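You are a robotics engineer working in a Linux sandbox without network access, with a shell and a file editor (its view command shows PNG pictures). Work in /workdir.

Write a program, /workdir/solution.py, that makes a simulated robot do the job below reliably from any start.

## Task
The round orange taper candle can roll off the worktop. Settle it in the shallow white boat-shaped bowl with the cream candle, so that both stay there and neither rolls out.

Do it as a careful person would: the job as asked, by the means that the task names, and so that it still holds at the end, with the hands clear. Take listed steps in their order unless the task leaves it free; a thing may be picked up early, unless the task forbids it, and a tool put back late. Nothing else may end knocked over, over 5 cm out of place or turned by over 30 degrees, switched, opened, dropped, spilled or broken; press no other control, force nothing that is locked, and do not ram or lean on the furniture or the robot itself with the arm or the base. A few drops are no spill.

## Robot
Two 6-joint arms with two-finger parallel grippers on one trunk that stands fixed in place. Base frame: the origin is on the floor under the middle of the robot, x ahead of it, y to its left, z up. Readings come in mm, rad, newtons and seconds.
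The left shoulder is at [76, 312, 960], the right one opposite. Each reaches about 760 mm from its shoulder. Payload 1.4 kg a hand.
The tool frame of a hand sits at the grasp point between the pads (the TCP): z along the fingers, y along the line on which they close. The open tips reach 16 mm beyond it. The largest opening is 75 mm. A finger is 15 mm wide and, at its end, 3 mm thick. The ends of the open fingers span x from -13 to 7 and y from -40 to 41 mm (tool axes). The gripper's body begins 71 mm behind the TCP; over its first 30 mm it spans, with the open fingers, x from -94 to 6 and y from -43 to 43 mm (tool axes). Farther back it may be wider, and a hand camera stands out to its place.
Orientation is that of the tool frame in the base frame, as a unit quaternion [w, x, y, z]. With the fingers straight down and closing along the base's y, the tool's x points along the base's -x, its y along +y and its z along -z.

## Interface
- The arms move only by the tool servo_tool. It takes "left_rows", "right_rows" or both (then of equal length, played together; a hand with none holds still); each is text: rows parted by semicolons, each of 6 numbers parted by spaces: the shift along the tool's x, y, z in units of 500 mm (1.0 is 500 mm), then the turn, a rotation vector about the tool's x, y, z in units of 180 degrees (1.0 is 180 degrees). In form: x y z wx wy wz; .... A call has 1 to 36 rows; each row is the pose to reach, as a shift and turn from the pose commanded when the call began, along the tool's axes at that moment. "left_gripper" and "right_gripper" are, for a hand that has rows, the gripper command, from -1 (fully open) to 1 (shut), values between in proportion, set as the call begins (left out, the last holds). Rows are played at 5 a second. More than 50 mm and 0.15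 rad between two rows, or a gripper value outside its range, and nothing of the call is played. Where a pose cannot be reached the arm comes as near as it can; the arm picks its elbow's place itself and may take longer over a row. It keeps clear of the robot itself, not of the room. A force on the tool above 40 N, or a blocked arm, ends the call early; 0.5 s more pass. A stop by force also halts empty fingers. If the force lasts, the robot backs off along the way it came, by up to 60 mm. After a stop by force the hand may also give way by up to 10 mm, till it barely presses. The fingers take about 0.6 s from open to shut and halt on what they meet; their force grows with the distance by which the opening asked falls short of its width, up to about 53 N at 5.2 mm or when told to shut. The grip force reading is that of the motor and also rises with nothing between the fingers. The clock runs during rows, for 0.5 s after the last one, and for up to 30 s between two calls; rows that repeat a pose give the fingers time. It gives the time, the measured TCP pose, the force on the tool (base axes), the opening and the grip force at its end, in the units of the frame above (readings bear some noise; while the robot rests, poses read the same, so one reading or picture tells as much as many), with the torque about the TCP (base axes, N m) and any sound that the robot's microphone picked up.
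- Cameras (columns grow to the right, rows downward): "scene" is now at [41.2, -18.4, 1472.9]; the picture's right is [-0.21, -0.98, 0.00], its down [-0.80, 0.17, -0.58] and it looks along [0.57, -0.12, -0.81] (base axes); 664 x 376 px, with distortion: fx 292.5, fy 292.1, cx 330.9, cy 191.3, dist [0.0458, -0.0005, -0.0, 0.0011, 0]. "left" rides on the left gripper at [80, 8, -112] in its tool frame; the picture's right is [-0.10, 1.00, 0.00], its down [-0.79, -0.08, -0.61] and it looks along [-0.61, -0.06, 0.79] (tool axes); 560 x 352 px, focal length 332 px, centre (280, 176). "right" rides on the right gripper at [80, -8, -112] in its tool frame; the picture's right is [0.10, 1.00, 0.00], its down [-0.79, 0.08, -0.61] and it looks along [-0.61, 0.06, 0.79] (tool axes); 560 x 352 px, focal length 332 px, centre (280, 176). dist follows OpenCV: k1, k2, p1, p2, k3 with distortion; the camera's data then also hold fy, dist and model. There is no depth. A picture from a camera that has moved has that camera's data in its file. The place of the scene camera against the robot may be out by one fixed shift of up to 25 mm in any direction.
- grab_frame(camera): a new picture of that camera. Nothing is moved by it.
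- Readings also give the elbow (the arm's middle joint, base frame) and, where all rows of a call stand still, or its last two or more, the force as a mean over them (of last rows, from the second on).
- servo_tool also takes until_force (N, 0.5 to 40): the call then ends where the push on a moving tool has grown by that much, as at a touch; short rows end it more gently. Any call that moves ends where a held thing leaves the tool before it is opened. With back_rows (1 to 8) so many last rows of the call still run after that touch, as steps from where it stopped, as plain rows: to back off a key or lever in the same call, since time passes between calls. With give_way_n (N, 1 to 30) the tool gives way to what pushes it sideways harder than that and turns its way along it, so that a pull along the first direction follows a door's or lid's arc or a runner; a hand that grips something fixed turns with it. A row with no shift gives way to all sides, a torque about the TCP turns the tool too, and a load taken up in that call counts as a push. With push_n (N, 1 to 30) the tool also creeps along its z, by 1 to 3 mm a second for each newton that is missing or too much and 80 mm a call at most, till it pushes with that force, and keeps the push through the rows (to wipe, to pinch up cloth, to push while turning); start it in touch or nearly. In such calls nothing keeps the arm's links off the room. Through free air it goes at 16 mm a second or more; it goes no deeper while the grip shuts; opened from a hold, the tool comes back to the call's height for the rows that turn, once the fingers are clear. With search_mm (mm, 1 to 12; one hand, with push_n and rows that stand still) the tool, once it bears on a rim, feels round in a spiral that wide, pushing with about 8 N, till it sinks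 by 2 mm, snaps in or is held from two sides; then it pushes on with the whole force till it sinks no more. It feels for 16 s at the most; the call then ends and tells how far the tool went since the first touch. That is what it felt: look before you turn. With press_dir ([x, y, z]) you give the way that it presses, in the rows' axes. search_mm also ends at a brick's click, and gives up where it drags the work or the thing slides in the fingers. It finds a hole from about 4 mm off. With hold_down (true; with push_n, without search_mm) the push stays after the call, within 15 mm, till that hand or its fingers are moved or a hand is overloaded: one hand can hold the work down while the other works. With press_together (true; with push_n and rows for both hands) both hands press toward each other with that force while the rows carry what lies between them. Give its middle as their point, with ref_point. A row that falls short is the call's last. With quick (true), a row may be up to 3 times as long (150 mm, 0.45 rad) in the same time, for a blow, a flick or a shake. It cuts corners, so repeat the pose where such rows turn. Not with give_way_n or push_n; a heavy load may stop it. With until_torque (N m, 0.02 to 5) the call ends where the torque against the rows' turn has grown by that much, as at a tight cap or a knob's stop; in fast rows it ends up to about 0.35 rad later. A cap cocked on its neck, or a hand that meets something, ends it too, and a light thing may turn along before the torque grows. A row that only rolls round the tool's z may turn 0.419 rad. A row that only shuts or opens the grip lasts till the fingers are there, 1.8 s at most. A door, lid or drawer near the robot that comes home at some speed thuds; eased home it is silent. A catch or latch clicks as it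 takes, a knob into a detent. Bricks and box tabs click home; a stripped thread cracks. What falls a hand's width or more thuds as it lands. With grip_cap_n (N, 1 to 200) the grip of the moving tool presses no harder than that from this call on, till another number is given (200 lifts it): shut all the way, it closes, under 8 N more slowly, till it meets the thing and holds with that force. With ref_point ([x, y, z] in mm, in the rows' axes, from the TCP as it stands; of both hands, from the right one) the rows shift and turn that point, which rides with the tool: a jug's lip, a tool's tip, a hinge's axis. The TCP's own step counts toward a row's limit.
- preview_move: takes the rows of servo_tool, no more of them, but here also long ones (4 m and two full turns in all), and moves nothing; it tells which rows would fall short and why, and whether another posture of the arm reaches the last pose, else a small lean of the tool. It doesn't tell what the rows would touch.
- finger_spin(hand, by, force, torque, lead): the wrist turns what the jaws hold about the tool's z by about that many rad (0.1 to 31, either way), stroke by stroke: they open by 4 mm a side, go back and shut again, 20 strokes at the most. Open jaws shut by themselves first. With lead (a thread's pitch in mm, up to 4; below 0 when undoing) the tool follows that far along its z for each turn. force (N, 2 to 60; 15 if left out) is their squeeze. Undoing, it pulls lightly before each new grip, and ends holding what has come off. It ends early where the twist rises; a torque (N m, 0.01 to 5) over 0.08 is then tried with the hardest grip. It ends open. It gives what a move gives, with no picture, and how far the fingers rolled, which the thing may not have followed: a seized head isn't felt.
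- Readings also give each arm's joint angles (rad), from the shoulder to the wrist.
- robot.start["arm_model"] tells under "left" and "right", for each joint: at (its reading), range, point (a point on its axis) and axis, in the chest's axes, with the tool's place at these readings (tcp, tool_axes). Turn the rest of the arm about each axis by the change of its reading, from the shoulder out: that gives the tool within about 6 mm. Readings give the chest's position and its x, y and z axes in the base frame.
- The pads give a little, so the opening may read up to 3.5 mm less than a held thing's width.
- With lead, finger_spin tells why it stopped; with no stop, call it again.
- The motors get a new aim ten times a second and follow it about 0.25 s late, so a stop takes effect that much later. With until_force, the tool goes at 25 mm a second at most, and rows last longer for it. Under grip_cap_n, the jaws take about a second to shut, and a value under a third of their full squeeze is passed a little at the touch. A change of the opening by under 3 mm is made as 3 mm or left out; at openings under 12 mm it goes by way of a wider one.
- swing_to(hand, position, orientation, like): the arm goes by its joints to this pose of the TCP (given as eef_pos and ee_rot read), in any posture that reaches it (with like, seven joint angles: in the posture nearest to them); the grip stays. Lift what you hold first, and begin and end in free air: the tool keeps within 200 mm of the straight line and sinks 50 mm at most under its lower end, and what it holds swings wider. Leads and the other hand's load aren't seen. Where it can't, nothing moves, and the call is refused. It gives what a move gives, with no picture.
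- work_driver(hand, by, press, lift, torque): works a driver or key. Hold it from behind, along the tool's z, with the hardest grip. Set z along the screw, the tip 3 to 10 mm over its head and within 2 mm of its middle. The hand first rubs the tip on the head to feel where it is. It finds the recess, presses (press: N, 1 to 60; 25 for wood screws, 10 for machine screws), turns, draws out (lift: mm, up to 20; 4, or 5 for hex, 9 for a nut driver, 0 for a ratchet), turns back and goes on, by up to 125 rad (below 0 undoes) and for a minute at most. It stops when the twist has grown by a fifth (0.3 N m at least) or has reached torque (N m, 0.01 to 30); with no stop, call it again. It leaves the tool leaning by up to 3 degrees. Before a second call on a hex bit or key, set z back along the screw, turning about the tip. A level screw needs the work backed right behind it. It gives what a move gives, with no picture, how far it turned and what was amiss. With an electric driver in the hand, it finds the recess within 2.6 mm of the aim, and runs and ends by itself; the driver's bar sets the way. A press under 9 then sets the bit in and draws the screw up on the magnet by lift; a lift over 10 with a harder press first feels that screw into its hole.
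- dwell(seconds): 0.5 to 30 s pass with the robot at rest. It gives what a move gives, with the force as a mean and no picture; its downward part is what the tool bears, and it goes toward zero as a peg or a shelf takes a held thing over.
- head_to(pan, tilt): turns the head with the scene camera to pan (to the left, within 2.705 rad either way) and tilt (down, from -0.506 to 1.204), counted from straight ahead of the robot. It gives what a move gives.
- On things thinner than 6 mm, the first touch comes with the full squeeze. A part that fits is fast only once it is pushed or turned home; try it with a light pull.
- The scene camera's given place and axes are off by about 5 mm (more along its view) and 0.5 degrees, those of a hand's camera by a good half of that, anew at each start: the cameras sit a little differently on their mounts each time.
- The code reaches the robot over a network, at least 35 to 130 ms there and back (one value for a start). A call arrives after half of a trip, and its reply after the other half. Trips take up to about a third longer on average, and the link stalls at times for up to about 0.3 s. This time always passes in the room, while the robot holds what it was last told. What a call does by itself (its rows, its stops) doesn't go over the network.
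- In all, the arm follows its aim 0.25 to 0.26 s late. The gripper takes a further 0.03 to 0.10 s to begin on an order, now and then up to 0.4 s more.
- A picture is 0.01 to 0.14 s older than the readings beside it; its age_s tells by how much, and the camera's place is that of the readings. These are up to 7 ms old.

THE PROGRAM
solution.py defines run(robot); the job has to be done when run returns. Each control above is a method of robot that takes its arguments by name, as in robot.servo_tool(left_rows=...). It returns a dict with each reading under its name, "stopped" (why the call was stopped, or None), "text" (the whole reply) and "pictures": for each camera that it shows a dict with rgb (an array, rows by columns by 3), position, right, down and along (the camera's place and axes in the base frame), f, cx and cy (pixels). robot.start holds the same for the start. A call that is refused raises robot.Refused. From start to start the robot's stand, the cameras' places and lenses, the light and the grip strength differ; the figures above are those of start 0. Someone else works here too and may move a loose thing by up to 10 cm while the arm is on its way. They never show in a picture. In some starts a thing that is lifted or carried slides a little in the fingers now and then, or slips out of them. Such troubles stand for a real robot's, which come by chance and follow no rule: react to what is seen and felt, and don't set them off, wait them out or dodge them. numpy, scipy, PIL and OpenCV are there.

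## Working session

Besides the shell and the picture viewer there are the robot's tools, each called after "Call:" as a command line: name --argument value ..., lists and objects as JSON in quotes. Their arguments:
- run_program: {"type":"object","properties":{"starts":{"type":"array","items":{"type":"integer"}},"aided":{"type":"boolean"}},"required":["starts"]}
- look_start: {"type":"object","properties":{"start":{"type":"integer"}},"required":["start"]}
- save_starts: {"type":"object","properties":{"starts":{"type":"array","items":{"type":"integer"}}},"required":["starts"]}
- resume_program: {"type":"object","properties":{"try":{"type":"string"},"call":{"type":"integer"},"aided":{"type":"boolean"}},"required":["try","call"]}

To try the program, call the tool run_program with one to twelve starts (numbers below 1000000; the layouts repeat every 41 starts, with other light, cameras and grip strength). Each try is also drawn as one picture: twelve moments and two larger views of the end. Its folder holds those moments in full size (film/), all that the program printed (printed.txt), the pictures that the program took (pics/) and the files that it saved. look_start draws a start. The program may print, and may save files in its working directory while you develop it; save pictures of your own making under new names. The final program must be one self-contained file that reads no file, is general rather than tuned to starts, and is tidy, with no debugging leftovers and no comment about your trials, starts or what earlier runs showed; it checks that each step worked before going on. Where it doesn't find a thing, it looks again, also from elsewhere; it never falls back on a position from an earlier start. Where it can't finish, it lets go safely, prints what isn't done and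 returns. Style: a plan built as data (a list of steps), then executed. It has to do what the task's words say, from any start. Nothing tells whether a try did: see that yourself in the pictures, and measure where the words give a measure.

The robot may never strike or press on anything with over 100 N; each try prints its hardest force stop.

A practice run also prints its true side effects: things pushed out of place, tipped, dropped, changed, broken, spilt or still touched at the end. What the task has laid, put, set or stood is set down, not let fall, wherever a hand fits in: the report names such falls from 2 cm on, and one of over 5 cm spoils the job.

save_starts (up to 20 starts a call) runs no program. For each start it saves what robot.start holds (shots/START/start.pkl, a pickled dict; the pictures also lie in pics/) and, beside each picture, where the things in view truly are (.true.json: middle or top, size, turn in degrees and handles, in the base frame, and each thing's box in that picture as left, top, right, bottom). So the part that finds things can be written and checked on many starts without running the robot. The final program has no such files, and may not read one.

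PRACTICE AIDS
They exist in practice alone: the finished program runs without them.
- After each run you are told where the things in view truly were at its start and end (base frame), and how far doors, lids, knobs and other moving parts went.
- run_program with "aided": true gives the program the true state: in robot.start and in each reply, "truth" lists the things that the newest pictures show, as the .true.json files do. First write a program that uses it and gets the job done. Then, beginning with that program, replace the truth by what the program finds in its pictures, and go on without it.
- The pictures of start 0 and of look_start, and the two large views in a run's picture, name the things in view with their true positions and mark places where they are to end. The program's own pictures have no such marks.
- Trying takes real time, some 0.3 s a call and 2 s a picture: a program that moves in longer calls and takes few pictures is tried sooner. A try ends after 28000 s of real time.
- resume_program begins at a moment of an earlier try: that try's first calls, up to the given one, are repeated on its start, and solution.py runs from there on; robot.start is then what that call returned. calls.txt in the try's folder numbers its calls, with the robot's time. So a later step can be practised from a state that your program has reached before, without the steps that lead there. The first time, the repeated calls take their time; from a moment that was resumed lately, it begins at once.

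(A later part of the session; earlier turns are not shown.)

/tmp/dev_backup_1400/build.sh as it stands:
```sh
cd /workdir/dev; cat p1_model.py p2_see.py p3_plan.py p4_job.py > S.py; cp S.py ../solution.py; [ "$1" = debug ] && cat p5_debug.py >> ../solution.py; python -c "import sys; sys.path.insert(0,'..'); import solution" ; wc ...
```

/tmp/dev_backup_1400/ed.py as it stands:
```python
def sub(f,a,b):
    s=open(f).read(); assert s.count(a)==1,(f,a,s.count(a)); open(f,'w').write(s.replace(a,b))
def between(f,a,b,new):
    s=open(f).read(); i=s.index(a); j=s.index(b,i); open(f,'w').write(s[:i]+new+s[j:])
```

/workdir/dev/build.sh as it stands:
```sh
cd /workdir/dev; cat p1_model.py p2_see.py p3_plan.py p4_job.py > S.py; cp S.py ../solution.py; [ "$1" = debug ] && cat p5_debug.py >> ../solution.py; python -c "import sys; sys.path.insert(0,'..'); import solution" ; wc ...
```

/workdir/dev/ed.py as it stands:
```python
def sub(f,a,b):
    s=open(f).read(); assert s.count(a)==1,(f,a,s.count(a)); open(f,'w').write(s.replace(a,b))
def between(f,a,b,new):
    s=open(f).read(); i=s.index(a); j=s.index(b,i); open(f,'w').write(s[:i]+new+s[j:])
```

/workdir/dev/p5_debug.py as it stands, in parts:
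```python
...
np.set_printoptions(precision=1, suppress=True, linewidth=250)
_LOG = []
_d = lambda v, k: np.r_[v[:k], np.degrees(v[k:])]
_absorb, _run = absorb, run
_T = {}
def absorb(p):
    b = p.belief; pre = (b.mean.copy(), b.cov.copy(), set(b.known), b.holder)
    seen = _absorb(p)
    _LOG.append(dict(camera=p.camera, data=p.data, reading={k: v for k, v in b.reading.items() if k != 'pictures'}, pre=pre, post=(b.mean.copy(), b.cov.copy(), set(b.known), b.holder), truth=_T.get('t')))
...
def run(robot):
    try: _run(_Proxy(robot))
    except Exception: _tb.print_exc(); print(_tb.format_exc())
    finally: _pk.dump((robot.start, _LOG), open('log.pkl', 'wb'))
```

Call:
run_program --starts '[19,20,13,25,26,27]' --aided true

```text
start 19: the program ran to its end; ended at 120 s after 52 calls; force stops 0; side effects: none; picture: runs/012_start19/film.png
truly, at the start (base frame, mm): taper candle middle [475.0, 49.0, 929.0], turned -90.0 degrees; boat-shaped fruit bowl middle [635.0, -208.0, 967.0], turned -128.0 degrees; taper candle middle [584.0, -230.0, 986.0], turned -85.0 degrees; right oven door middle [405.0, -731.0, 823.0], turned to 0.0 degrees (shut 0.0, open 105.0)
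truly, at the end (base frame, mm): taper candle middle [658.0, -212.0, 972.0], turned -33.0 degrees; boat-shaped fruit bowl middle [635.0, -207.0, 967.0], turned -129.0 degrees; taper candle middle [583.0, -228.0, 986.0], turned -85.0 degrees
truly, parts that move: right oven door turns from 0 (shut) to 105 (open) degrees: 0 at the start, 0 to 0 on the way, 0 at the end
 4.1]), 'F', [-9.5, -2.3, -1.3], 'gap', 17.7) (0.0s)
    send (3, 'err', array([ 0.1, -0.9,  3.4]), 'F', [-9.2, -3.1, -0.4], 'gap', 17.7) (0.0s)
    send (3, 'err', array([1.1, 0.2, 2.7]), 'F', [-2.7, -1.1, 4.1], 'gap', 17.7) (0.0s)
   #19 scene t=99 bo:39/0.87 ca:35/1.00 cr:38/0.97 wo:24/1.00 h [929.7] bowl [ 631.2 -205.6   52.2] cand [ 658.3 -214.   981.9 -118.2   -3.8] inbowl [   9.9  -26.6   52.2 -170.5   -3.8] hold [ 30.9  -1.2 -13.7   0.4 -34.1]  TRUE [663, -213, 977]-32/93 [635, -207, 967]-129/0 [583, -229, 986]-86/66
   #20 right t=99 bo:15/0.73 ca:24/1.00 cr:17/0.94 wo!:0/0.00 h [929.8] bowl [ 631.4 -205.5   52.2] cand [ 658.2 -213.9  982.3 -118.4   -3.5] inbowl [   9.7  -26.3   52.5 -170.6   -3.5] hold [ 31.1  -1.  -13.4   0.4 -34.3]  TRUE [663, -213, 977]-32/93 [635, -207, 967]-129/0 [583, -229, 986]-86/66
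release right
open_up right
    set_fingers (('right', 32.0), 31.6, 0.0) (0.0s)
withdraw right
    send (3, 'err', array([ 1. ,  1.3, -3.7]), 'F', [1.7, 0.9, 0.5], 'gap', 31.8) (0.0s)
    send (3, 'err', array([ 0.8,  0.7, -7.2]), 'F', [6.0, 0.6, 2.4], 'gap', 31.6) (0.0s)
    send (15, 'err', array([ 1.6, -2.4, -5.2]), 'F', [5.2, 0.7, 0.7], 'gap', 31.6) (0.0s)
stand_by right
    plan_route [34. 54. 61. 63. 64. 64. 56. 47. 38. 36. 50. 50. 52. 57. 63. 65.] (1.2s)
    send (17, 'err', array([-5.6,  4.6,  3.2]), 'F', [0.6, 0.9, 2.4], 'gap', 31.6) (0.0s)
survey
   #21 scene t=114 bo:73/0.97 ca:64/0.95 cr:48/0.98 wo:49/0.98 h [929.8] bowl [ 632.6 -206.2   51.9] cand [ 654.3 -213.8  977.4 -119.4   -3.2] inbowl [   7.4  -21.8   47.6 -171.4   -3.2]   TRUE [658, -212, 972]-33/93 [635, -207, 967]-129/0 [583, -228, 986]-85/66
   #22 right t=114 bo:52/0.96 ca:55/1.00 cr:48/0.79 wo:22/1.00 h [930.] bowl [ 633.4 -206.1   51.5] cand [ 653.2 -213.1  979.  -120.5   -2.2] inbowl [   6.8  -19.8   49.  -172.    -2.2]   TRUE [658, -212, 972]-33/93 [635, -207, 967]-129/0 [583, -228, 986]-85/66
stays_at_rest
   #23 scene t=119 bo:75/0.97 ca:64/0.98 cr:48/0.96 wo:50/0.96 h [930.] bowl [ 633.4 -206.1   51.5] cand [ 653.9 -212.5  978.8 -120.6   -2.1] inbowl [   7.8  -20.    48.8 -172.1   -2.1]   TRUE [658, -212, 972]-33/93 [635, -207, 967]-129/0 [583, -228, 986]-85/66
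   #24 right t=119 bo:51/0.96 ca:56/1.00 cr:48/0.81 wo:22/1.00 h [930.2] bowl [ 633.3 -206.1   51.2] cand [ 653.6 -212.5  978.9 -120.7   -2. ] inbowl [   7.7  -19.8   48.8 -171.9   -2. ]   TRUE [658, -212, 972]-33/93 [635, -207, 967]-129/0 [583, -228, 986]-85/66
Done: both candles lie at rest in the bowl.

start 20: the program ran to its end; ended at 121 s after 54 calls; force stops 0; side effects: none; picture: runs/012_start20/film.png
truly, at the start (base frame, mm): taper candle middle [475.0, 99.0, 929.0], turned -90.0 degrees; boat-shaped fruit bowl middle [635.0, -158.0, 967.0], turned -128.0 degrees; taper candle middle [584.0, -180.0, 986.0], turned -85.0 degrees; right oven door middle [405.0, -681.0, 823.0], turned to 0.0 degrees (shut 0.0, open 105.0)
truly, at the end (base frame, mm): taper candle middle [656.0, -167.0, 972.0], turned -29.0 degrees; boat-shaped fruit bowl middle [635.0, -158.0, 967.0], turned -128.0 degrees; taper candle middle [584.0, -180.0, 986.0], turned -85.0 degrees; compact oven door middle [405.0, -680.0, 1370.0], turned to 0.0 degrees (shut 0.0, open 105.0)
truly, parts that move: right oven door turns from 0 (shut) to 105 (open) degrees: 0 at the start, 0 to 0 on the way, 0 at the end; compact oven door turns from 0 (shut) to 105 (open) degrees: 0 at the start, 0 to 0 on the way, 0 at the end
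1.6]), 'F', [5.2, 3.0, 5.0], 'gap', 17.8) (0.0s)
    send (3, 'err', array([-0.6, -0.2,  1. ]), 'F', [-10.0, -2.1, -3.1], 'gap', 17.8) (0.0s)
   #19 scene t=99 bo:37/0.97 ca:28/1.00 cr:34/1.00 wo:25/1.00 h [926.1] bowl [ 636.7 -154.    52.6] cand [ 652.2 -158.8  982.1 -122.4    3.6] inbowl [   5.6  -15.2   56.1 -175.     3.6] hold [ 27.7  -1.9 -10.9   0.7 -40.8]  TRUE [651, -161, 981]-28/87 [635, -158, 967]-128/0 [584, -180, 986]-85/66
   #20 right t=99 bo:18/0.89 ca:30/0.97 cr:21/0.86 wo!:0/0.00 h [926.1] bowl [ 637.2 -153.5   52.5] cand [ 652.3 -158.5  982.8 -122.3    3.5] inbowl [   5.2  -15.    56.7 -174.8    3.5] hold [ 27.6  -2.2 -10.6   0.7 -40.6]  TRUE [651, -161, 981]-28/87 [635, -158, 967]-128/0 [584, -180, 986]-85/66
release right
open_up right
    set_fingers (('right', 32.0), 31.8, 0.0) (0.0s)
withdraw right
    send (3, 'err', array([ 0.4, -1.2, -4.7]), 'F', [6.7, 1.8, 0.9], 'gap', 31.8) (0.0s)
    send (3, 'err', array([ 0.1, -0.3, -1.6]), 'F', [-1.6, 0.1, -2.5], 'gap', 31.8) (0.0s)
    send (3, 'err', array([0.3, 0.1, 0.4]), 'F', [4.0, 1.3, -0.1], 'gap', 31.8) (0.0s)
    send (15, 'err', array([0.6, 2.6, 4.2]), 'F', [6.5, 1.8, 1.6], 'gap', 31.8) (0.0s)
stand_by right
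    plan_route [40. 59. 65. 65. 65. 65. 65. 60. 46. 38. 43. 42. 45. 50. 57. 65.] (1.3s)
    send (17, 'err', array([-4. ,  2.9,  5.3]), 'F', [-1.2, -0.2, -1.0], 'gap', 31.8) (0.0s)
survey
   #21 scene t=116 bo:55/0.98 ca:58/1.00 cr:47/0.98 wo:36/1.00 h [926.1] bowl [ 637.8 -152.9   52.4] cand [ 652.4 -160.2  979.2 -123.7    3. ] inbowl [   3.1  -16.    53.  -176.2    3. ]   TRUE [656, -167, 972]-29/91 [635, -158, 967]-128/0 [584, -180, 986]-85/66
   #22 right t=116 bo:55/0.95 ca:62/1.00 cr:48/0.79 wo:18/1.00 h [926.4] bowl [ 637.  -151.6   52.3] cand [ 654.  -164.   975.7 -119.5   -0.8] inbowl [   0.6  -21.    49.3 -171.9   -0.8]   TRUE [656, -167, 972]-29/91 [635, -158, 967]-128/0 [584, -180, 986]-85/66
stays_at_rest
   #23 scene t=120 bo:56/0.98 ca:56/1.00 cr:47/1.00 wo:36/1.00 h [926.5] bowl [ 637.  -151.7   52.3] cand [ 654.3 -163.4  975.6 -119.5   -0.8] inbowl [   1.3  -20.9   49.1 -171.7   -0.8]   TRUE [656, -167, 972]-29/91 [635, -158, 967]-128/0 [584, -180, 986]-85/66
   #24 right t=120 bo:55/0.96 ca:61/1.00 cr:48/0.88 wo:18/1.00 h [926.6] bowl [ 636.9 -151.6   52.2] cand [ 654.5 -163.9  975.4 -119.4   -1.1] inbowl [   1.1  -21.4   48.8 -171.6   -1.1]   TRUE [656, -167, 972]-29/91 [635, -158, 967]-128/0 [584, -180, 986]-85/66
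Done: both candles lie at rest in the bowl.

start 13: the program ran to its end; ended at 120 s after 53 calls; force stops 0; side effects: none; picture: runs/012_start13/film.png
truly, at the start (base frame, mm): taper candle middle [475.0, 49.0, 929.0], turned -90.0 degrees; boat-shaped fruit bowl middle [635.0, -208.0, 967.0], turned -128.0 degrees; taper candle middle [584.0, -230.0, 986.0], turned -85.0 degrees; right oven door middle [405.0, -731.0, 823.0], turned to 0.0 degrees (shut 0.0, open 105.0)
truly, at the end (base frame, mm): taper candle middle [659.0, -211.0, 972.0], turned -33.0 degrees; boat-shaped fruit bowl middle [635.0, -208.0, 967.0], turned -128.0 degrees; taper candle middle [584.0, -230.0, 986.0], turned -84.0 degrees
truly, parts that move: right oven door turns from 0 (shut) to 105 (open) degrees: 0 at the start, 0 to 0 on the way, 0 at the end; compact oven door turns from 0 (shut) to 105 (open) degrees: 0 at the start, 0 to 0 on the way, 0 at the end
'F', [-9.1, -1.8, -0.2], 'gap', 17.8) (0.0s)
    send (3, 'err', array([-0. ,  0.5,  6.6]), 'F', [-10.5, -1.9, -0.2], 'gap', 17.8) (0.0s)
   #19 scene t=99 bo:38/0.95 ca:17/1.00 cr:28/1.00 wo:24/1.00 h [927.1] bowl [ 636.6 -206.5   52.3] cand [ 665.1 -212.8  981.9 -118.    -5. ] inbowl [  12.4  -26.4   54.8 -170.3   -5. ] hold [ 31.4  -1.9 -12.9   0.1 -33.5]  TRUE [667, -212, 981]-35/95 [635, -208, 967]-128/0 [584, -230, 986]-85/66
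   #20 right t=99 bo:18/0.56 ca:26/1.00 cr:20/0.75 wo!:0/0.00 h [927.1] bowl [ 636.7 -206.4   52.3] cand [ 665.7 -213.   982.4 -117.7   -5.6] inbowl [  12.5  -27.    55.3 -170.    -5.6] hold [ 31.6  -2.4 -12.5   0.1 -32.9]  TRUE [667, -212, 981]-35/95 [635, -208, 967]-128/0 [584, -230, 986]-85/66
release right
open_up right
    set_fingers (('right', 32.0), 31.8, 0.5) (0.0s)
withdraw right
    send (3, 'err', array([ 0.1,  0. , -3.3]), 'F', [-3.8, -1.2, -0.5], 'gap', 31.8) (0.0s)
    send (3, 'err', array([ 0.3,  0. , -4.2]), 'F', [3.5, 0.7, 0.7], 'gap', 31.8) (0.0s)
    send (3, 'err', array([ 0.1,  0.4, -3.7]), 'F', [0.0, 0.2, -1.5], 'gap', 31.8) (0.0s)
    send (15, 'err', array([ 3.2, -0.5, -1.1]), 'F', [6.3, 0.9, 1.6], 'gap', 31.8) (0.0s)
stand_by right
    plan_route [30. 44. 61. 60. 59. 56. 53. 49. 44. 40. 42. 39. 42. 48. 58. 65.] (1.3s)
    send (15, 'err', array([-1.8,  0.6,  4.9]), 'F', [1.2, 1.1, 2.4], 'gap', 31.8) (0.0s)
survey
   #21 scene t=115 bo:61/0.97 ca:64/0.98 cr:44/0.89 wo:44/1.00 h [927.1] bowl [ 637.8 -206.5   52.3] cand [ 663.9 -213.4  971.1 -120.3   -5.9] inbowl [  10.6  -24.8   44.  -172.6   -5.9]   TRUE [659, -211, 972]-33/95 [635, -208, 967]-128/0 [584, -230, 986]-84/66
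   #22 right t=115 bo:52/0.96 ca:60/1.00 cr:47/0.83 wo:17/1.00 h [927.4] bowl [ 638.7 -206.9   51.8] cand [ 660.5 -212.5  974.5 -121.3   -5.1] inbowl [   9.1  -20.6   47.1 -173.1   -5.1]   TRUE [659, -211, 972]-33/95 [635, -208, 967]-128/0 [584, -230, 986]-84/66
stays_at_rest
   #23 scene t=120 bo:62/0.98 ca:64/0.94 cr:43/0.98 wo:44/1.00 h [927.5] bowl [ 638.7 -206.9   51.8] cand [ 660.1 -213.3  974.6 -121.3   -5.1] inbowl [   8.2  -20.7   47.1 -173.1   -5.1]   TRUE [659, -211, 972]-33/95 [635, -208, 967]-128/0 [584, -230, 986]-84/66
   #24 right t=120 bo:52/0.96 ca:60/1.00 cr:47/0.81 wo:18/1.00 h [927.7] bowl [ 638.6 -206.8   51.5] cand [ 659.7 -212.8  975.1 -121.3   -5.2] inbowl [   8.4  -20.3   47.4 -172.9   -5.2]   TRUE [659, -211, 972]-33/95 [635, -208, 967]-128/0 [584, -230, 986]-84/66
Done: both candles lie at rest in the bowl.

start 25: the program ran to its end; ended at 291 s after 131 calls; force stops 0; side effects: none; picture: runs/012_start25/film.png
truly, at the start (base frame, mm): taper candle middle [475.0, 99.0, 929.0], turned -90.0 degrees; boat-shaped fruit bowl middle [635.0, -158.0, 967.0], turned -128.0 degrees; taper candle middle [584.0, -180.0, 986.0], turned -85.0 degrees; right oven door middle [405.0, -681.0, 823.0], turned to 0.0 degrees (shut 0.0, open 105.0)
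truly, at the end (base frame, mm): taper candle middle [656.0, -167.0, 973.0], turned -28.0 degrees; boat-shaped fruit bowl middle [635.0, -158.0, 967.0], turned -128.0 degrees; taper candle middle [584.0, -180.0, 986.0], turned -85.0 degrees; compact oven door middle [405.0, -680.0, 1370.0], turned to 0.0 degrees (shut 0.0, open 105.0)
truly, parts that move: right oven door turns from 0 (shut) to 105 (open) degrees: 0 at the start, 0 to 0 on the way, 0 at the end; compact oven door turns from 0 (shut) to 105 (open) degrees: 0 at the start, 0 to 0 on the way, 0 at the end
 ca:17/1.00 cr:23/1.00 wo:24/1.00 h [926.] bowl [ 632.6 -154.6   51.6] cand [ 647.2 -157.9  984.2 -121.2    4.8] inbowl [   6.5  -13.5   58.1 -172.8    4.8] hold [ 23.1  -0.7  -7.5  -0.1 -38.6]  TRUE [651, -161, 983]-25/86 [635, -158, 967]-128/0 [584, -180, 986]-85/66
   #52 right t=270 bo:16/0.69 ca:27/1.00 cr:18/0.89 wo!:0/0.00 h [926.1] bowl [ 632.9 -154.2   51.7] cand [ 647.2 -157.7  984.4 -121.2    4.6] inbowl [   6.2  -13.4   58.3 -172.8    4.6] hold [ 22.5  -0.7  -7.4  -0.  -38.4]  TRUE [651, -161, 983]-25/86 [635, -158, 967]-128/0 [584, -180, 986]-85/66
release right
open_up right
    set_fingers (('right', 32.0), 31.9, 0.1) (0.0s)
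withdraw right
    send (3, 'err', array([ 1.9,  0.6, -3.2]), 'F', [7.2, 1.4, 1.6], 'gap', 31.9) (0.0s)
    send (3, 'err', array([-1. , -0.3,  0.5]), 'F', [7.3, 2.5, 0.8], 'gap', 31.9) (0.0s)
    send (15, 'err', array([2.5, 2. , 4.4]), 'F', [6.5, 0.9, 2.5], 'gap', 31.9) (0.0s)
stand_by right
    plan_route [35. 45. 53. 63. 65. 65. 65. 58. 45. 37. 43. 44. 48. 55. 65. 65.] (1.2s)
    send (16, 'err', array([-4.7,  2.8,  3. ]), 'F', [1.1, 2.6, 4.1], 'gap', 31.9) (0.0s)
survey
   #53 scene t=285 bo:61/1.00 ca:61/1.00 cr:46/1.00 wo:40/1.00 h [926.1] bowl [ 633.5 -153.8   51.7] cand [ 644.7 -160.9  981.7 -122.8    3.4] inbowl [   1.4  -13.2   55.6 -174.5    3.4]   TRUE [656, -167, 973]-28/90 [635, -158, 967]-128/0 [584, -180, 986]-85/66
   #54 right t=285 bo:52/0.98 ca:59/1.00 cr:47/0.83 wo:19/1.00 h [926.1] bowl [ 632.8 -153.4   51.6] cand [ 649.7 -163.9  976.5 -119.8    1.1] inbowl [   2.3  -19.7   50.4 -171.5    1.1]   TRUE [656, -167, 973]-28/90 [635, -158, 967]-128/0 [584, -180, 986]-85/66
   #55 left t=285 bo!:0/0.00 ca!:0/0.00 cr!:0/0.00 wo!:5/0.00 h [926.1] bowl [ 632.8 -153.4   51.6] cand [ 649.7 -163.9  976.5 -119.8    1.1] inbowl [   2.3  -19.7   50.4 -171.5    1.1]   TRUE [656, -167, 973]-28/90 [635, -158, 967]-128/0 [584, -180, 986]-85/66
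stays_at_rest
   #56 scene t=290 bo:61/0.98 ca:60/1.00 cr:46/0.98 wo:41/1.00 h [926.2] bowl [ 632.8 -153.5   51.6] cand [ 649.8 -163.5  976.3 -119.9    1. ] inbowl [   2.7  -19.6   50.2 -171.5    1. ]   TRUE [656, -167, 973]-28/90 [635, -158, 967]-128/0 [584, -180, 986]-85/66
   #57 right t=290 bo:53/0.98 ca:59/1.00 cr:47/0.85 wo:19/1.00 h [926.2] bowl [ 632.7 -153.4   51.5] cand [ 650.1 -163.8  976.1 -119.7    0.9] inbowl [   2.7  -20.    49.9 -171.2    0.9]   TRUE [656, -167, 973]-28/90 [635, -158, 967]-128/0 [584, -180, 986]-85/66
Done: both candles lie at rest in the bowl.

start 26: the program ran to its end; ended at 170 s after 87 calls; force stops 0; side effects: none; picture: runs/012_start26/film.png
truly, at the start (base frame, mm): taper candle middle [475.0, 99.0, 929.0], turned -90.0 degrees; boat-shaped fruit bowl middle [635.0, -158.0, 967.0], turned -128.0 degrees; taper candle middle [584.0, -180.0, 986.0], turned -85.0 degrees; right oven door middle [405.0, -681.0, 823.0], turned to 0.0 degrees (shut 0.0, open 105.0)
truly, at the end (base frame, mm): taper candle middle [658.0, -164.0, 972.0], turned -35.0 degrees; boat-shaped fruit bowl middle [635.0, -157.0, 967.0], turned -129.0 degrees; taper candle middle [584.0, -178.0, 986.0], turned -86.0 degrees
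truly, parts that move: right oven door turns from 0 (shut) to 105 (open) degrees: 0 at the start, 0 to 0 on the way, 0 at the end; compact oven door turns from 0 (shut) to 105 (open) degrees: 0 at the start, 0 to 0 on the way, 0 at the end
4, -0.7, -4. ]), 'F', [2.1, 0.7, 4.5], 'gap', 17.8) (0.0s)
   #34 scene t=148 bo:37/0.97 ca:17/1.00 cr:27/1.00 wo:25/1.00 h [927.4] bowl [ 632.6 -154.1   51. ] cand [ 651.3 -158.6  981.8 -123.     1. ] inbowl [   8.4  -17.3   54.4 -174.     1. ] hold [ 26.8  -0.9 -11.6   0.4 -39.3]  TRUE [657, -162, 977]-34/91 [635, -157, 967]-129/0 [584, -178, 986]-86/66
   #35 right t=148 bo:18/1.00 ca:27/1.00 cr:17/1.00 wo!:0/0.00 h [927.5] bowl [ 632.9 -153.7   50.9] cand [ 652.6 -158.   981.5 -122.3   -0.3] inbowl [   9.1  -18.    54.  -173.2   -0.3] hold [ 26.2  -1.4 -10.3   0.7 -37.8]  TRUE [657, -162, 977]-34/91 [635, -157, 967]-129/0 [584, -178, 986]-86/66
release right
open_up right
    set_fingers (('right', 32.0), 31.8, 0.1) (0.0s)
withdraw right
    send (3, 'err', array([2.5, 0.7, 0.6]), 'F', [5.2, 0.4, 1.7], 'gap', 31.8) (0.0s)
    send (15, 'err', array([ 2.4, -1.2, -3.6]), 'F', [6.9, 2.5, 1.5], 'gap', 31.8) (0.0s)
stand_by right
    plan_route [20. 35. 45. 62. 65. 65. 65. 65. 61. 54. 52. 53. 58. 63. 60. 65.] (1.2s)
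    send (26, 'err', array([-3.1,  1.1,  6.1]), 'F', [2.7, 1.1, 5.8], 'gap', 31.8) (0.0s)
survey
   #36 scene t=164 bo:69/0.97 ca:64/1.00 cr:46/0.98 wo:43/1.00 h [927.6] bowl [ 632.7 -153.1   50.7] cand [ 654.6 -160.5  975.8 -124.4   -1.4] inbowl [   8.1  -21.6   48.2 -175.1   -1.4]   TRUE [658, -164, 972]-35/93 [635, -157, 967]-129/0 [584, -178, 986]-86/66
   #37 right t=164 bo:64/0.98 ca:56/1.00 cr:50/0.96 wo:26/0.92 h [927.1] bowl [ 633.2 -153.1   50.7] cand [ 653.6 -160.3  976.4 -123.6   -1.9] inbowl [   7.3  -20.3   49.3 -174.3   -1.9]   TRUE [658, -164, 972]-35/93 [635, -157, 967]-129/0 [584, -178, 986]-86/66
   #38 left t=164 bo!:0/0.00 ca!:0/0.00 cr!:0/0.00 wo!:4/0.00 h [927.1] bowl [ 633.2 -153.1   50.7] cand [ 653.6 -160.3  976.4 -123.6   -1.9] inbowl [   7.3  -20.3   49.3 -174.3   -1.9]   TRUE [658, -164, 972]-35/93 [635, -157, 967]-129/0 [584, -178, 986]-86/66
stays_at_rest
   #39 scene t=169 bo:70/0.99 ca:64/1.00 cr:47/0.98 wo:44/0.98 h [927.1] bowl [ 633.3 -153.2   50.6] cand [ 653.4 -160.9  976.3 -123.9   -1.8] inbowl [   6.8  -20.4   49.2 -174.6   -1.8]   TRUE [658, -164, 972]-35/93 [635, -157, 967]-129/0 [584, -178, 986]-86/66
   #40 right t=169 bo:63/0.95 ca:57/1.00 cr:50/1.00 wo:26/0.92 h [927.2] bowl [ 633.3 -153.1   50.5] cand [ 653.2 -160.5  976.8 -123.8   -1.8] inbowl [   7.   -20.    49.6 -174.4   -1.8]   TRUE [658, -164, 972]-35/93 [635, -157, 967]-129/0 [584, -178, 986]-86/66
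Done: both candles lie at rest in the bowl.

start 27: the program ran to its end; ended at 198 s after 86 calls; force stops 0; side effects: none; picture: runs/012_start27/film.png
truly, at the start (base frame, mm): taper candle middle [525.0, 99.0, 929.0], turned -90.0 degrees; boat-shaped fruit bowl middle [685.0, -158.0, 967.0], turned -128.0 degrees; taper candle middle [634.0, -180.0, 986.0], turned -85.0 degrees; right oven door middle [455.0, -681.0, 823.0], turned to 0.0 degrees (shut 0.0, open 105.0)
truly, at the end (base frame, mm): taper candle middle [710.0, -160.0, 973.0], turned -48.0 degrees; boat-shaped fruit bowl middle [685.0, -158.0, 967.0], turned -128.0 degrees; taper candle middle [634.0, -180.0, 986.0], turned -85.0 degrees
truly, parts that move: right oven door turns from 0 (shut) to 105 (open) degrees: 0 at the start, 0 to 0 on the way, 0 at the end
, 5.4]), 'F', [2.3, 0.9, 3.4], 'gap', 17.8) (0.0s)
    send (3, 'err', array([0.1, 0. , 4.3]), 'F', [5.1, 2.1, 5.9], 'gap', 17.8) (0.0s)
   #33 scene t=175 bo:36/0.97 ca!:2/1.00 cr:18/1.00 wo:28/0.96 h [926.3] bowl [ 688.3 -149.7   51.8] cand [ 720.6 -152.7  979.  -119.2   -8.4] inbowl [  17.7  -27.2   52.7 -171.    -8.4] hold [ 33.3   0.3 -11.8   0.3 -35.2]  TRUE [717, -162, 981]-46/98 [685, -158, 967]-128/0 [634, -180, 986]-85/66
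   #34 right t=175 bo:16/0.56 ca:25/1.00 cr:20/0.75 wo!:0/0.00 h [926.5] bowl [ 688.5 -149.5   51.8] cand [ 720.6 -153.3  980.8 -119.2   -8.4] inbowl [  17.   -27.6   54.4 -170.9   -8.4] hold [ 33.3   0.1 -11.8   0.4 -35.3]  TRUE [717, -162, 981]-46/98 [685, -158, 967]-128/0 [634, -180, 986]-85/66
release right
open_up right
    set_fingers (('right', 32.0), 31.6, 0.2) (0.0s)
withdraw right
    send (3, 'err', array([ 0.6,  0.2, -3.1]), 'F', [3.0, 1.4, 0.7], 'gap', 31.6) (0.0s)
    send (3, 'err', array([ 0.3, -0.1, -2.5]), 'F', [8.4, 2.6, 1.3], 'gap', 31.6) (0.0s)
    send (3, 'err', array([-0.4, -0.1,  0.3]), 'F', [-3.1, -1.1, -2.0], 'gap', 31.6) (0.0s)
    send (15, 'err', array([ 1.7, -1.6, -1.6]), 'F', [7.9, 2.9, 1.9], 'gap', 31.6) (0.0s)
stand_by right
    plan_route [17. 36. 55. 65. 65. 65. 63. 56. 48. 40. 42. 42. 49. 60. 65. 65.] (2.0s)
    send (18, 'err', array([-2.1,  3.2,  6.9]), 'F', [1.4, 2.4, 3.0], 'gap', 31.6) (0.0s)
survey
   #35 scene t=193 bo:65/0.97 ca:64/1.00 cr:38/1.00 wo:39/1.00 h [926.4] bowl [ 689.  -149.3   51.7] cand [ 718.5 -153.7  970.8 -122.2   -8.5] inbowl [  14.8  -25.9   44.4 -173.9   -8.5]   TRUE [710, -160, 973]-48/98 [685, -158, 967]-128/0 [634, -180, 986]-85/66
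   #36 right t=193 bo:59/0.97 ca:64/0.98 cr:47/0.89 wo:19/1.00 h [926.2] bowl [ 690.5 -149.5   51.8] cand [ 714.  -153.4  974.1 -122.7   -8.1] inbowl [  11.5  -20.9   47.9 -174.4   -8.1]   TRUE [710, -160, 973]-48/98 [685, -158, 967]-128/0 [634, -180, 986]-85/66
stays_at_rest
   #37 scene t=198 bo:65/0.95 ca:64/1.00 cr:38/0.95 wo:40/1.00 h [926.2] bowl [ 690.6 -149.5   51.7] cand [ 714.6 -153.1  974.3 -122.8   -8. ] inbowl [  12.1  -21.1   48.  -174.6   -8. ]   TRUE [710, -160, 973]-48/98 [685, -158, 967]-128/0 [634, -180, 986]-85/66
   #38 right t=198 bo:58/0.97 ca:64/0.98 cr:48/0.88 wo:19/0.95 h [926.2] bowl [ 690.6 -149.5   51.7] cand [ 713.8 -153.5  974.3 -122.7   -8.1] inbowl [  11.2  -20.7   48.1 -174.4   -8.1]   TRUE [710, -160, 973]-48/98 [685, -158, 967]-128/0 [634, -180, 986]-85/66
Done: both candles lie at rest in the bowl.
```

```bash
cd /workdir && for s in 19 20 13 25 26 27; do echo == $s; grep -E "^[a-zA-Z]|plan_shift|old shift" runs/012_start$s/printed.txt | cut -c1-110 | awk '{printf "%s | ", $0}' | sed -E 's/\[[^]]*\]//g; s/ +/ /g'; echo; done; grep -n -A40 "FAULT" runs/012_start26/printed.txt | cut -c1-250 | head -70
```

```text
== 19
scenario 19 ('bowl', -40, 70, 10) | survey | calibrate right | reach right | grip right | lift right | FAULT ('bowl', -40, 70, 10) | lower_into_bowl right | Setback: the bowl has moved | stand_by right | survey | lower_into_bowl right | release right | open_up right | withdraw right | stand_by right | survey | stays_at_rest | Done: both candles lie at rest in the bowl. | 
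== 20
scenario 20 ('bowl', -15, 12, 0) | survey | calibrate right | reach right | grip right | lift right | FAULT ('bowl', -15, 12, 0) | lower_into_bowl right | Setback: the bowl has moved | stand_by right | survey | lower_into_bowl right | release right | open_up right | withdraw right | stand_by right | survey | stays_at_rest | Done: both candles lie at rest in the bowl. | 
== 13
scenario 13 ('bowl', 60, -60, -10) | survey | calibrate right | reach right | grip right | lift right | FAULT ('bowl', 60, -60, -10) | lower_into_bowl right | Setback: the bowl has moved | stand_by right | survey | lower_into_bowl right | release right | open_up right | withdraw right | stand_by right | survey | stays_at_rest | Done: both candles lie at rest in the bowl. | 
== 25
scenario 25 ('displace', 110, 600, 200, 'left') | survey | calibrate right | FAULT ('displace', 110, 600, 200, 'left') | calibrate left | old shift | reach left | grip left | lift left | lower_onto_worktop left | release left | open_up left | withdraw left | stand_by left | survey | DISPLACED | plan_shift ('right', np.float64(185.1), np.float64(185.1), array(), arr | plan_shift ('left', np.float64(0.0), np.float64(0.0), array(), array(), arr | plan_shift ('left', np.float64(15.4), np.float64(0.0), array(), array( | grip left | lift left | lower_onto_worktop left | release left | open_up left | withdraw left | stand_by left | survey | reach right | grip right | lift right | lower_into_bowl right | release right | open_up right | withdraw right | stand_by right | survey | stays_at_rest | Done: both candles lie at rest in the bowl. | 
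== 26
scenario 26 ('displace', 170, 500, 150, 'left') | survey | calibrate right | FAULT ('displace', 170, 500, 150, 'left') | calibrate left | old shift | reach left | grip left | lift left | lower_onto_worktop left | Setback: the spot for the candle is not free | lower_onto_worktop left | release left | open_up left | withdraw left | stand_by left | survey | reach right | grip right | lift right | lower_into_bowl right | release right | open_up right | withdraw right | stand_by right | survey | stays_at_rest | Done: both candles lie at rest in the bowl. | 
== 27
scenario 27 ('bowl', -70, -20, 0) | survey | calibrate right | plan_shift ('right', np.float64(4.4), np.float64(2.9), array(), array(), array( | grip right | lift right | lower_onto_worktop right | release right | open_up right | withdraw right | stand_by right | survey | reach right | grip right | lift right | FAULT ('bowl', -70, -20, 0) | lower_into_bowl right | Setback: the bowl has moved | stand_by right | survey | lower_into_bowl right | release right | open_up right | withdraw right | stand_by right | survey | stays_at_rest | Done: both candles lie at rest in the bowl. | 
9:FAULT ('displace', 170, 500, 150, 'left')
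10-calibrate left
11-    plan_route [13. 30. 37. 47. 57. 63. 44. 58. 65. 65. 65. 65. 65. 65. 65. 65.] (1.2s)
12-    send (21, 'err', array([-0.1,  1.2,  1.7]), 'F', [-7.2, 1.4, -3.0], 'gap', 75.0) (0.0s)
13-   #3 scene t=19 bo:60/0.97 ca:64/0.97 cr:64/0.98 wo:39/1.00 h [929.9] bowl [ 634.  -153.1   51.6] cand [ 472.8  100.9  938.5 -179.6   -1.5] inbowl [ 99.1 284.1   8.7 128.8  -1.5]   TRUE [475, 99, 929]-90/92 [635, -158, 967]-128/0 [584, -180, 986]
14-   #4 left t=19 bo:44/1.00 ca!:9/0.00 cr:40/1.00 wo!:7/1.00 h [925.9] bowl [ 632.8 -153.6   52.1] cand [ 471.   100.9  934.6 -179.6   -1.5] inbowl [101.5 284.    8.7 128.3  -1.5]   TRUE [475, 99, 929]-90/92 [635, -158, 967]-128/0 [584, -180, 986]-
15-old shift [np.float64(5.3148562425867624e-05), np.float64(522.0181743064697)]
16-reach left [ 15.2   0.    2.2   0.  -27.4]
17-    set_fingers (('left', 42.0), 42.0, 0.1) (0.0s)
18-    goal_lying (array([ 27.5,  26.2,  82. ,  43.8, 101.9,  28.1]), np.float64(0.0)) (0.0s)
19-    plan_route [59. 65. 65. 65. 65. 65. 65. 65. 65. 65. 65. 55. 45. 39. 37. 42.] (1.3s)
20-    send (16, 'err', array([-0.2, -0.2,  0.3]), 'F', [3.5, -2.4, 0.8], 'gap', 42.0) (0.0s)
21-   #5 scene t=31 bo:60/0.98 ca:35/0.94 cr:64/1.00 wo:37/1.00 h [926.1] bowl [ 632.9 -153.6   52. ] cand [ 470.8  100.7  934.8 -179.5   -1.5] inbowl [100.8 284.2   8.7 128.4  -1.5]   TRUE [475, 99, 929]-90/92 [635, -158, 967]-128/0 [584, -180, 986]
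22-   #6 left t=31 bo:17/0.94 ca:44/1.00 cr!:0/0.00 wo!:0/0.00 h [927.] bowl [ 633.1 -153.5   52.2] cand [ 469.7  100.   935.6 -179.1   -1.4] inbowl [100.1 284.4   8.6 128.7  -1.4]   TRUE [475, 99, 929]-90/92 [635, -158, 967]-128/0 [584, -180, 986]-8
23-    goal_lying (array([ 27.2,  27.5,  80.1,  45.9, 101.2,  27.4]), np.float64(0.0)) (0.0s)
24-    send (9, 'err', array([-1.5,  1.2,  0.3]), 'F', [1.0, -2.3, 2.6], 'gap', 42.0) (0.0s)
25-    send (3, 'err', array([ 0.4,  0.8, -0.4]), 'F', [-1.8, 0.2, 0.4], 'gap', 42.0) (0.0s)
26-   #7 scene t=37 bo:59/0.98 ca:33/0.97 cr:64/1.00 wo:36/1.00 h [927.2] bowl [ 633.  -153.6   52.1] cand [ 469.5  100.   935.7 -179.2   -1.4] inbowl [ 99.7 284.7   8.6 128.7  -1.4]   TRUE [475, 99, 929]-90/92 [635, -158, 967]-128/0 [584, -180, 986]
27-   #8 left t=37 bo!:13/0.92 ca:47/1.00 cr!:0/0.00 wo!:0/0.00 h [927.] bowl [ 633.5 -153.5   52. ] cand [ 470.8  101.2  935.4 -178.8   -1.4] inbowl [100.7 285.    8.4 129.2  -1.4]   TRUE [475, 99, 929]-90/92 [635, -158, 967]-128/0 [584, -180, 986]-
28-    goal_lying (array([ 26.8,  27.7,  80. ,  45.8, 101. ,  27.4]), np.float64(0.0)) (0.0s)
29-    send (7, 'err', array([-2.1,  0.5, -2.3]), 'F', [-2.1, 0.8, 0.7], 'gap', 42.0) (0.0s)
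30-    send (3, 'err', array([ 0.4, -0.2, -0.4]), 'F', [-2.9, 1.7, 0.1], 'gap', 42.0) (0.0s)
31-   #9 scene t=41 bo:59/0.98 ca:31/1.00 cr:64/1.00 wo:38/1.00 h [927.1] bowl [ 633.4 -153.5   51.9] cand [ 470.2  100.7  935.5 -179.    -1.4] inbowl [ 99.5 285.3   8.4 129.1  -1.4]   TRUE [475, 99, 929]-90/92 [635, -158, 967]-128/0 [584, -180, 986]
32-   #10 left t=41 bo!:7/0.14 ca:48/1.00 cr!:0/0.00 wo!:0/0.00 h [927.] bowl [ 633.7 -153.5   51.9] cand [ 471.8  100.7  935.3 -178.9   -1.4] inbowl [100.2 284.3   8.3 129.2  -1.4]   TRUE [475, 99, 929]-90/92 [635, -158, 967]-128/0 [584, -180, 986]-
33-grip left
34-    set_fingers (('left', 0), 17.4, 58.3) (0.0s)
35-lift left
36-    send (3, 'err', array([-0.4,  0.7, -4.5]), 'F', [5.3, -2.2, -0.5], 'gap', 17.4) (0.0s)
37-    send (3, 'err', array([-1. ,  0.1, -1.7]), 'F', [2.7, -1.3, -1.5], 'gap', 17.4) (0.0s)
38-    send (3, 'err', array([0.4, 0.2, 2.4]), 'F', [2.7, -1.2, -1.4], 'gap', 17.4) (0.0s)
39-    send (3, 'err', array([-0.9,  0.1,  1.3]), 'F', [-0.3, -0.9, 0.4], 'gap', 17.4) (0.0s)
40-    send (3, 'err', array([ 0. , -0. ,  1.2]), 'F', [-2.0, 0.3, 0.3], 'gap', 17.4) (0.0s)
41-    send (8, 'err', array([-0. , -0.7, -5.3]), 'F', [-0.1, -0.4, -3.6], 'gap', 17.4) (0.0s)
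42-   #11 scene t=52 bo:59/0.98 ca:25/1.00 cr:64/1.00 wo:39/1.00 h [927.1] bowl [ 633.5 -153.5   51.8] cand [ 463.3  103.9  960.3 -179.    -0.9] inbowl [ 97.2 293.   33.2 129.1  -0.9] hold [ 13.1  -0.    3.7   0.1 -27. ]  TRUE [468, 103, 954]-90/91 [
43-   #12 left t=52 bo!:11/1.00 ca:26/1.00 cr!:0/0.00 wo!:0/0.00 h [927.] bowl [ 633.6 -153.5   51.8] cand [ 463.3  103.8  961.1 -178.8   -1.1] inbowl [ 97.  292.9  34.  129.4  -1.1] hold [ 12.7  -0.2   3.2  -0.2 -26.8]  TRUE [468, 103, 954]-90/91 [6
44-lower_onto_worktop left [170.  500.    2.6]
45-Setback: the spot for the candle is not free
46-    plan_spot [  75.   432.1 -180.3] (0.6s)
47-lower_onto_worktop left [ 75.  432.1  -3.1]
48-    goal_lying (array([26.2, 28.3, 79.3, 46.1, 99.7, 25.3]), np.float64(0.0)) (0.0s)
49-    plan_route [25. 24. 24. 24. 24. 23. 22. 20. 18. 16. 14. 12. 10.  8.  5.  3.] (1.3s)
```

```bash
cd /workdir/dev && cat > /tmp/e3.py <<'E'
from ed import *
sub('p5_debug.py','''_LOG = []
''','''_LOG = []
import builtins as _bi, io as _io
_TXT = _io.StringIO()
def print(*a, **k):
    _bi.print(*a, file=_TXT)
    if a and isinstance(a[0], str) and a[0].startswith(('Setback', 'Done', 'Not done', 'Traceback', 'FAULT')): _bi.print(*a)
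''')
sub('p5_debug.py',"    finally: _pk.dump((robot.start, _LOG), open('log.pkl', 'wb'))","    finally: _pk.dump((robot.start, _LOG), open('log.pkl', 'wb')); open('dbg.txt', 'w').write(_TXT.getvalue())")
E
PYTHONPATH=. python /tmp/e3.py && sh build.sh debug; df -h /workdir | tail -1
```

```text
1436 S.py
/dev/vda        252G  3.3G   78G   5% /
```

Call:
run_program --starts '[100,101,102,103,104,105,106,107,108,109,110,111]'

```text
start 100: the program ran to its end; ended at 260 s after 124 calls; force stops 0; side effects: none; picture: runs/013_start100/film.png
truly, at the start (base frame, mm): taper candle middle [525.0, 49.0, 929.0], turned -90.0 degrees; boat-shaped fruit bowl middle [685.0, -208.0, 967.0], turned -128.0 degrees; taper candle middle [634.0, -230.0, 986.0], turned -85.0 degrees
truly, at the end (base frame, mm): taper candle middle [706.0, -208.0, 972.0], turned -36.0 degrees; boat-shaped fruit bowl middle [685.0, -205.0, 967.0], turned -131.0 degrees; taper candle middle [631.0, -222.0, 986.0], turned -84.0 degrees
Setback: the fingers are not round the candle
Setback: the fingers are not round the candle
Done: both candles lie at rest in the bowl.

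start 101: the program ran to its end; ended at 114 s after 44 calls; force stops 0; side effects: none; picture: runs/013_start101/film.png
truly, at the start (base frame, mm): taper candle middle [475.0, 49.0, 929.0], turned -90.0 degrees; boat-shaped fruit bowl middle [635.0, -208.0, 967.0], turned -128.0 degrees; taper candle middle [584.0, -230.0, 986.0], turned -85.0 degrees; right oven door middle [405.0, -731.0, 823.0], turned to 0.0 degrees (shut 0.0, open 105.0)
truly, at the end (base frame, mm): taper candle middle [660.0, -211.0, 973.0], turned -41.0 degrees; boat-shaped fruit bowl middle [635.0, -208.0, 967.0], turned -128.0 degrees; taper candle middle [584.0, -230.0, 986.0], turned -85.0 degrees
truly, parts that move: right oven door turns from 0 (shut) to 105 (open) degrees: 0 at the start, 0 to 0 on the way, 0 at the end
Done: both candles lie at rest in the bowl.

start 102: the program ran to its end; ended at 129 s after 54 calls; force stops 0; side effects: none; picture: runs/013_start102/film.png
truly, at the start (base frame, mm): taper candle middle [475.0, 99.0, 929.0], turned -90.0 degrees; boat-shaped fruit bowl middle [635.0, -158.0, 967.0], turned -128.0 degrees; taper candle middle [584.0, -180.0, 986.0], turned -85.0 degrees; right oven door middle [405.0, -681.0, 823.0], turned to 0.0 degrees (shut 0.0, open 105.0)
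truly, at the end (base frame, mm): taper candle middle [653.0, -163.0, 970.0], turned -30.0 degrees; boat-shaped fruit bowl middle [635.0, -156.0, 967.0], turned -130.0 degrees; taper candle middle [581.0, -174.0, 987.0], turned -82.0 degrees; compact oven door middle [405.0, -680.0, 1370.0], turned to 0.0 degrees (shut 0.0, open 105.0)
truly, parts that move: right oven door turns from 0 (shut) to 105 (open) degrees: 0 at the start, 0 to 0 on the way, 0 at the end; compact oven door turns from 0 (shut) to 105 (open) degrees: 0 at the start, 0 to 0 on the way, 0 at the end
Done: both candles lie at rest in the bowl.

start 103: the program ran to its end; ended at 107 s after 43 calls; force stops 0; side effects: none; picture: runs/013_start103/film.png
truly, at the start (base frame, mm): taper candle middle [475.0, 49.0, 929.0], turned -90.0 degrees; boat-shaped fruit bowl middle [635.0, -208.0, 967.0], turned -128.0 degrees; taper candle middle [584.0, -230.0, 986.0], turned -85.0 degrees; right oven door middle [405.0, -731.0, 823.0], turned to 0.0 degrees (shut 0.0, open 105.0)
truly, at the end (base frame, mm): taper candle middle [658.0, -213.0, 972.0], turned -79.0 degrees; boat-shaped fruit bowl middle [635.0, -206.0, 967.0], turned -130.0 degrees; taper candle middle [583.0, -227.0, 986.0], turned -86.0 degrees
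truly, parts that move: right oven door turns from 0 (shut) to 105 (open) degrees: 0 at the start, 0 to 0 on the way, 0 at the end
Done: both candles lie at rest in the bowl.

start 104: the program ran to its end; ended at 122 s after 46 calls; force stops 0; side effects: none; picture: runs/013_start104/film.png
truly, at the start (base frame, mm): taper candle middle [475.0, 99.0, 929.0], turned -90.0 degrees; boat-shaped fruit bowl middle [635.0, -158.0, 967.0], turned -128.0 degrees; taper candle middle [584.0, -180.0, 986.0], turned -85.0 degrees; right oven door middle [405.0, -681.0, 823.0], turned to 0.0 degrees (shut 0.0, open 105.0)
truly, at the end (base frame, mm): taper candle middle [652.0, -171.0, 971.0], turned -47.0 degrees; boat-shaped fruit bowl middle [635.0, -158.0, 967.0], turned -128.0 degrees; taper candle middle [584.0, -179.0, 986.0], turned -82.0 degrees; compact oven door middle [405.0, -680.0, 1370.0], turned to 0.0 degrees (shut 0.0, open 105.0)
truly, parts that move: right oven door turns from 0 (shut) to 105 (open) degrees: 0 at the start, 0 to 0 on the way, 0 at the end; compact oven door turns from 0 (shut) to 105 (open) degrees: 0 at the start, 0 to 0 on the way, 0 at the end
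Done: both candles lie at rest in the bowl.

start 105: the program ran to its end; ended at 115 s after 48 calls; force stops 0; side effects: none; picture: runs/013_start105/film.png
truly, at the start (base frame, mm): taper candle middle [475.0, 99.0, 929.0], turned -90.0 degrees; boat-shaped fruit bowl middle [635.0, -158.0, 967.0], turned -128.0 degrees; taper candle middle [584.0, -180.0, 986.0], turned -85.0 degrees; right oven door middle [405.0, -681.0, 823.0], turned to 0.0 degrees (shut 0.0, open 105.0)
truly, at the end (base frame, mm): taper candle middle [657.0, -165.0, 972.0], turned -31.0 degrees; boat-shaped fruit bowl middle [635.0, -158.0, 967.0], turned -128.0 degrees; taper candle middle [584.0, -180.0, 986.0], turned -84.0 degrees
truly, parts that move: right oven door turns from 0 (shut) to 105 (open) degrees: 0 at the start, 0 to 0 on the way, 0 at the end
Done: both candles lie at rest in the bowl.

start 106: the program ran to its end; ended at 118 s after 47 calls; force stops 0; side effects: none; picture: runs/013_start106/film.png
truly, at the start (base frame, mm): taper candle middle [525.0, 49.0, 929.0], turned -90.0 degrees; boat-shaped fruit bowl middle [685.0, -208.0, 967.0], turned -128.0 degrees; taper candle middle [634.0, -230.0, 986.0], turned -85.0 degrees
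truly, at the end (base frame, mm): taper candle middle [711.0, -207.0, 973.0], turned -43.0 degrees; boat-shaped fruit bowl middle [685.0, -206.0, 967.0], turned -130.0 degrees; taper candle middle [634.0, -227.0, 986.0], turned -86.0 degrees
Done: both candles lie at rest in the bowl.

start 107: the program ran to its end; ended at 121 s after 50 calls; force stops 0; side effects: none; picture: runs/013_start107/film.png
truly, at the start (base frame, mm): taper candle middle [475.0, 99.0, 929.0], turned -90.0 degrees; boat-shaped fruit bowl middle [635.0, -158.0, 967.0], turned -128.0 degrees; taper candle middle [584.0, -180.0, 986.0], turned -85.0 degrees; right oven door middle [405.0, -681.0, 823.0], turned to 0.0 degrees (shut 0.0, open 105.0)
truly, at the end (base frame, mm): taper candle middle [658.0, -164.0, 972.0], turned -38.0 degrees; boat-shaped fruit bowl middle [635.0, -156.0, 967.0], turned -130.0 degrees; taper candle middle [584.0, -176.0, 986.0], turned -86.0 degrees
truly, parts that move: right oven door turns from 0 (shut) to 105 (open) degrees: 0 at the start, 0 to 0 on the way, 0 at the end
Done: both candles lie at rest in the bowl.

start 108: the program ran to its end; ended at 114 s after 47 calls; force stops 0; side effects: none; picture: runs/013_start108/film.png
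truly, at the start (base frame, mm): taper candle middle [475.0, 99.0, 929.0], turned -90.0 degrees; boat-shaped fruit bowl middle [635.0, -158.0, 967.0], turned -128.0 degrees; taper candle middle [584.0, -180.0, 986.0], turned -85.0 degrees; right oven door middle [405.0, -681.0, 823.0], turned to 0.0 degrees (shut 0.0, open 105.0)
truly, at the end (base frame, mm): taper candle middle [654.0, -170.0, 971.0], turned -31.0 degrees; boat-shaped fruit bowl middle [635.0, -158.0, 967.0], turned -128.0 degrees; taper candle middle [584.0, -180.0, 986.0], turned -82.0 degrees
truly, parts that move: right oven door turns from 0 (shut) to 105 (open) degrees: 0 at the start, 0 to 0 on the way, 0 at the end; compact oven door turns from 0 (shut) to 105 (open) degrees: 0 at the start, 0 to 0 on the way, 0 at the end
Done: both candles lie at rest in the bowl.

start 109: the program ran to its end; ended at 197 s after 78 calls; force stops 0; side effects: none; picture: runs/013_start109/film.png
truly, at the start (base frame, mm): taper candle middle [525.0, 99.0, 929.0], turned -90.0 degrees; boat-shaped fruit bowl middle [685.0, -158.0, 967.0], turned -128.0 degrees; taper candle middle [634.0, -180.0, 986.0], turned -85.0 degrees; right oven door middle [455.0, -681.0, 823.0], turned to 0.0 degrees (shut 0.0, open 105.0)
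truly, at the end (base frame, mm): taper candle middle [711.0, -157.0, 974.0], turned -29.0 degrees; boat-shaped fruit bowl middle [685.0, -158.0, 967.0], turned -128.0 degrees; taper candle middle [634.0, -180.0, 986.0], turned -83.0 degrees
truly, parts that move: right oven door turns from 0 (shut) to 105 (open) degrees: 0 at the start, 0 to 0 on the way, 0 at the end; compact oven door turns from 0 (shut) to 105 (open) degrees: 0 at the start, 0 to 0 on the way, 0 at the end
Done: both candles lie at rest in the bowl.

start 110: the program ran to its end; ended at 199 s after 84 calls; force stops 0; side effects: none; picture: runs/013_start110/film.png
truly, at the start (base frame, mm): taper candle middle [525.0, 99.0, 929.0], turned -90.0 degrees; boat-shaped fruit bowl middle [685.0, -158.0, 967.0], turned -128.0 degrees; taper candle middle [634.0, -180.0, 986.0], turned -85.0 degrees; right oven door middle [455.0, -681.0, 823.0], turned to 0.0 degrees (shut 0.0, open 105.0)
truly, at the end (base frame, mm): taper candle middle [711.0, -156.0, 973.0], turned -28.0 degrees; boat-shaped fruit bowl middle [685.0, -158.0, 967.0], turned -128.0 degrees; taper candle middle [634.0, -179.0, 986.0], turned -81.0 degrees
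truly, parts that move: right oven door turns from 0 (shut) to 105 (open) degrees: 0 at the start, 0 to 0 on the way, 0 at the end; compact oven door turns from 0 (shut) to 105 (open) degrees: 0 at the start, 0 to 0 on the way, 0 at the end
Done: both candles lie at rest in the bowl.

start 111: the program ran to its end; ended at 125 s after 52 calls; force stops 0; side effects: none; picture: runs/013_start111/film.png
truly, at the start (base frame, mm): taper candle middle [475.0, 99.0, 929.0], turned -90.0 degrees; boat-shaped fruit bowl middle [635.0, -158.0, 967.0], turned -128.0 degrees; taper candle middle [584.0, -180.0, 986.0], turned -85.0 degrees; right oven door middle [405.0, -681.0, 823.0], turned to 0.0 degrees (shut 0.0, open 105.0)
truly, at the end (base frame, mm): taper candle middle [656.0, -163.0, 972.0], turned -36.0 degrees; boat-shaped fruit bowl middle [635.0, -155.0, 967.0], turned -130.0 degrees; taper candle middle [584.0, -176.0, 986.0], turned -87.0 degrees
truly, parts that move: right oven door turns from 0 (shut) to 105 (open) degrees: 0 at the start, 0 to 0 on the way, 0 at the end
Done: both candles lie at rest in the bowl.
```

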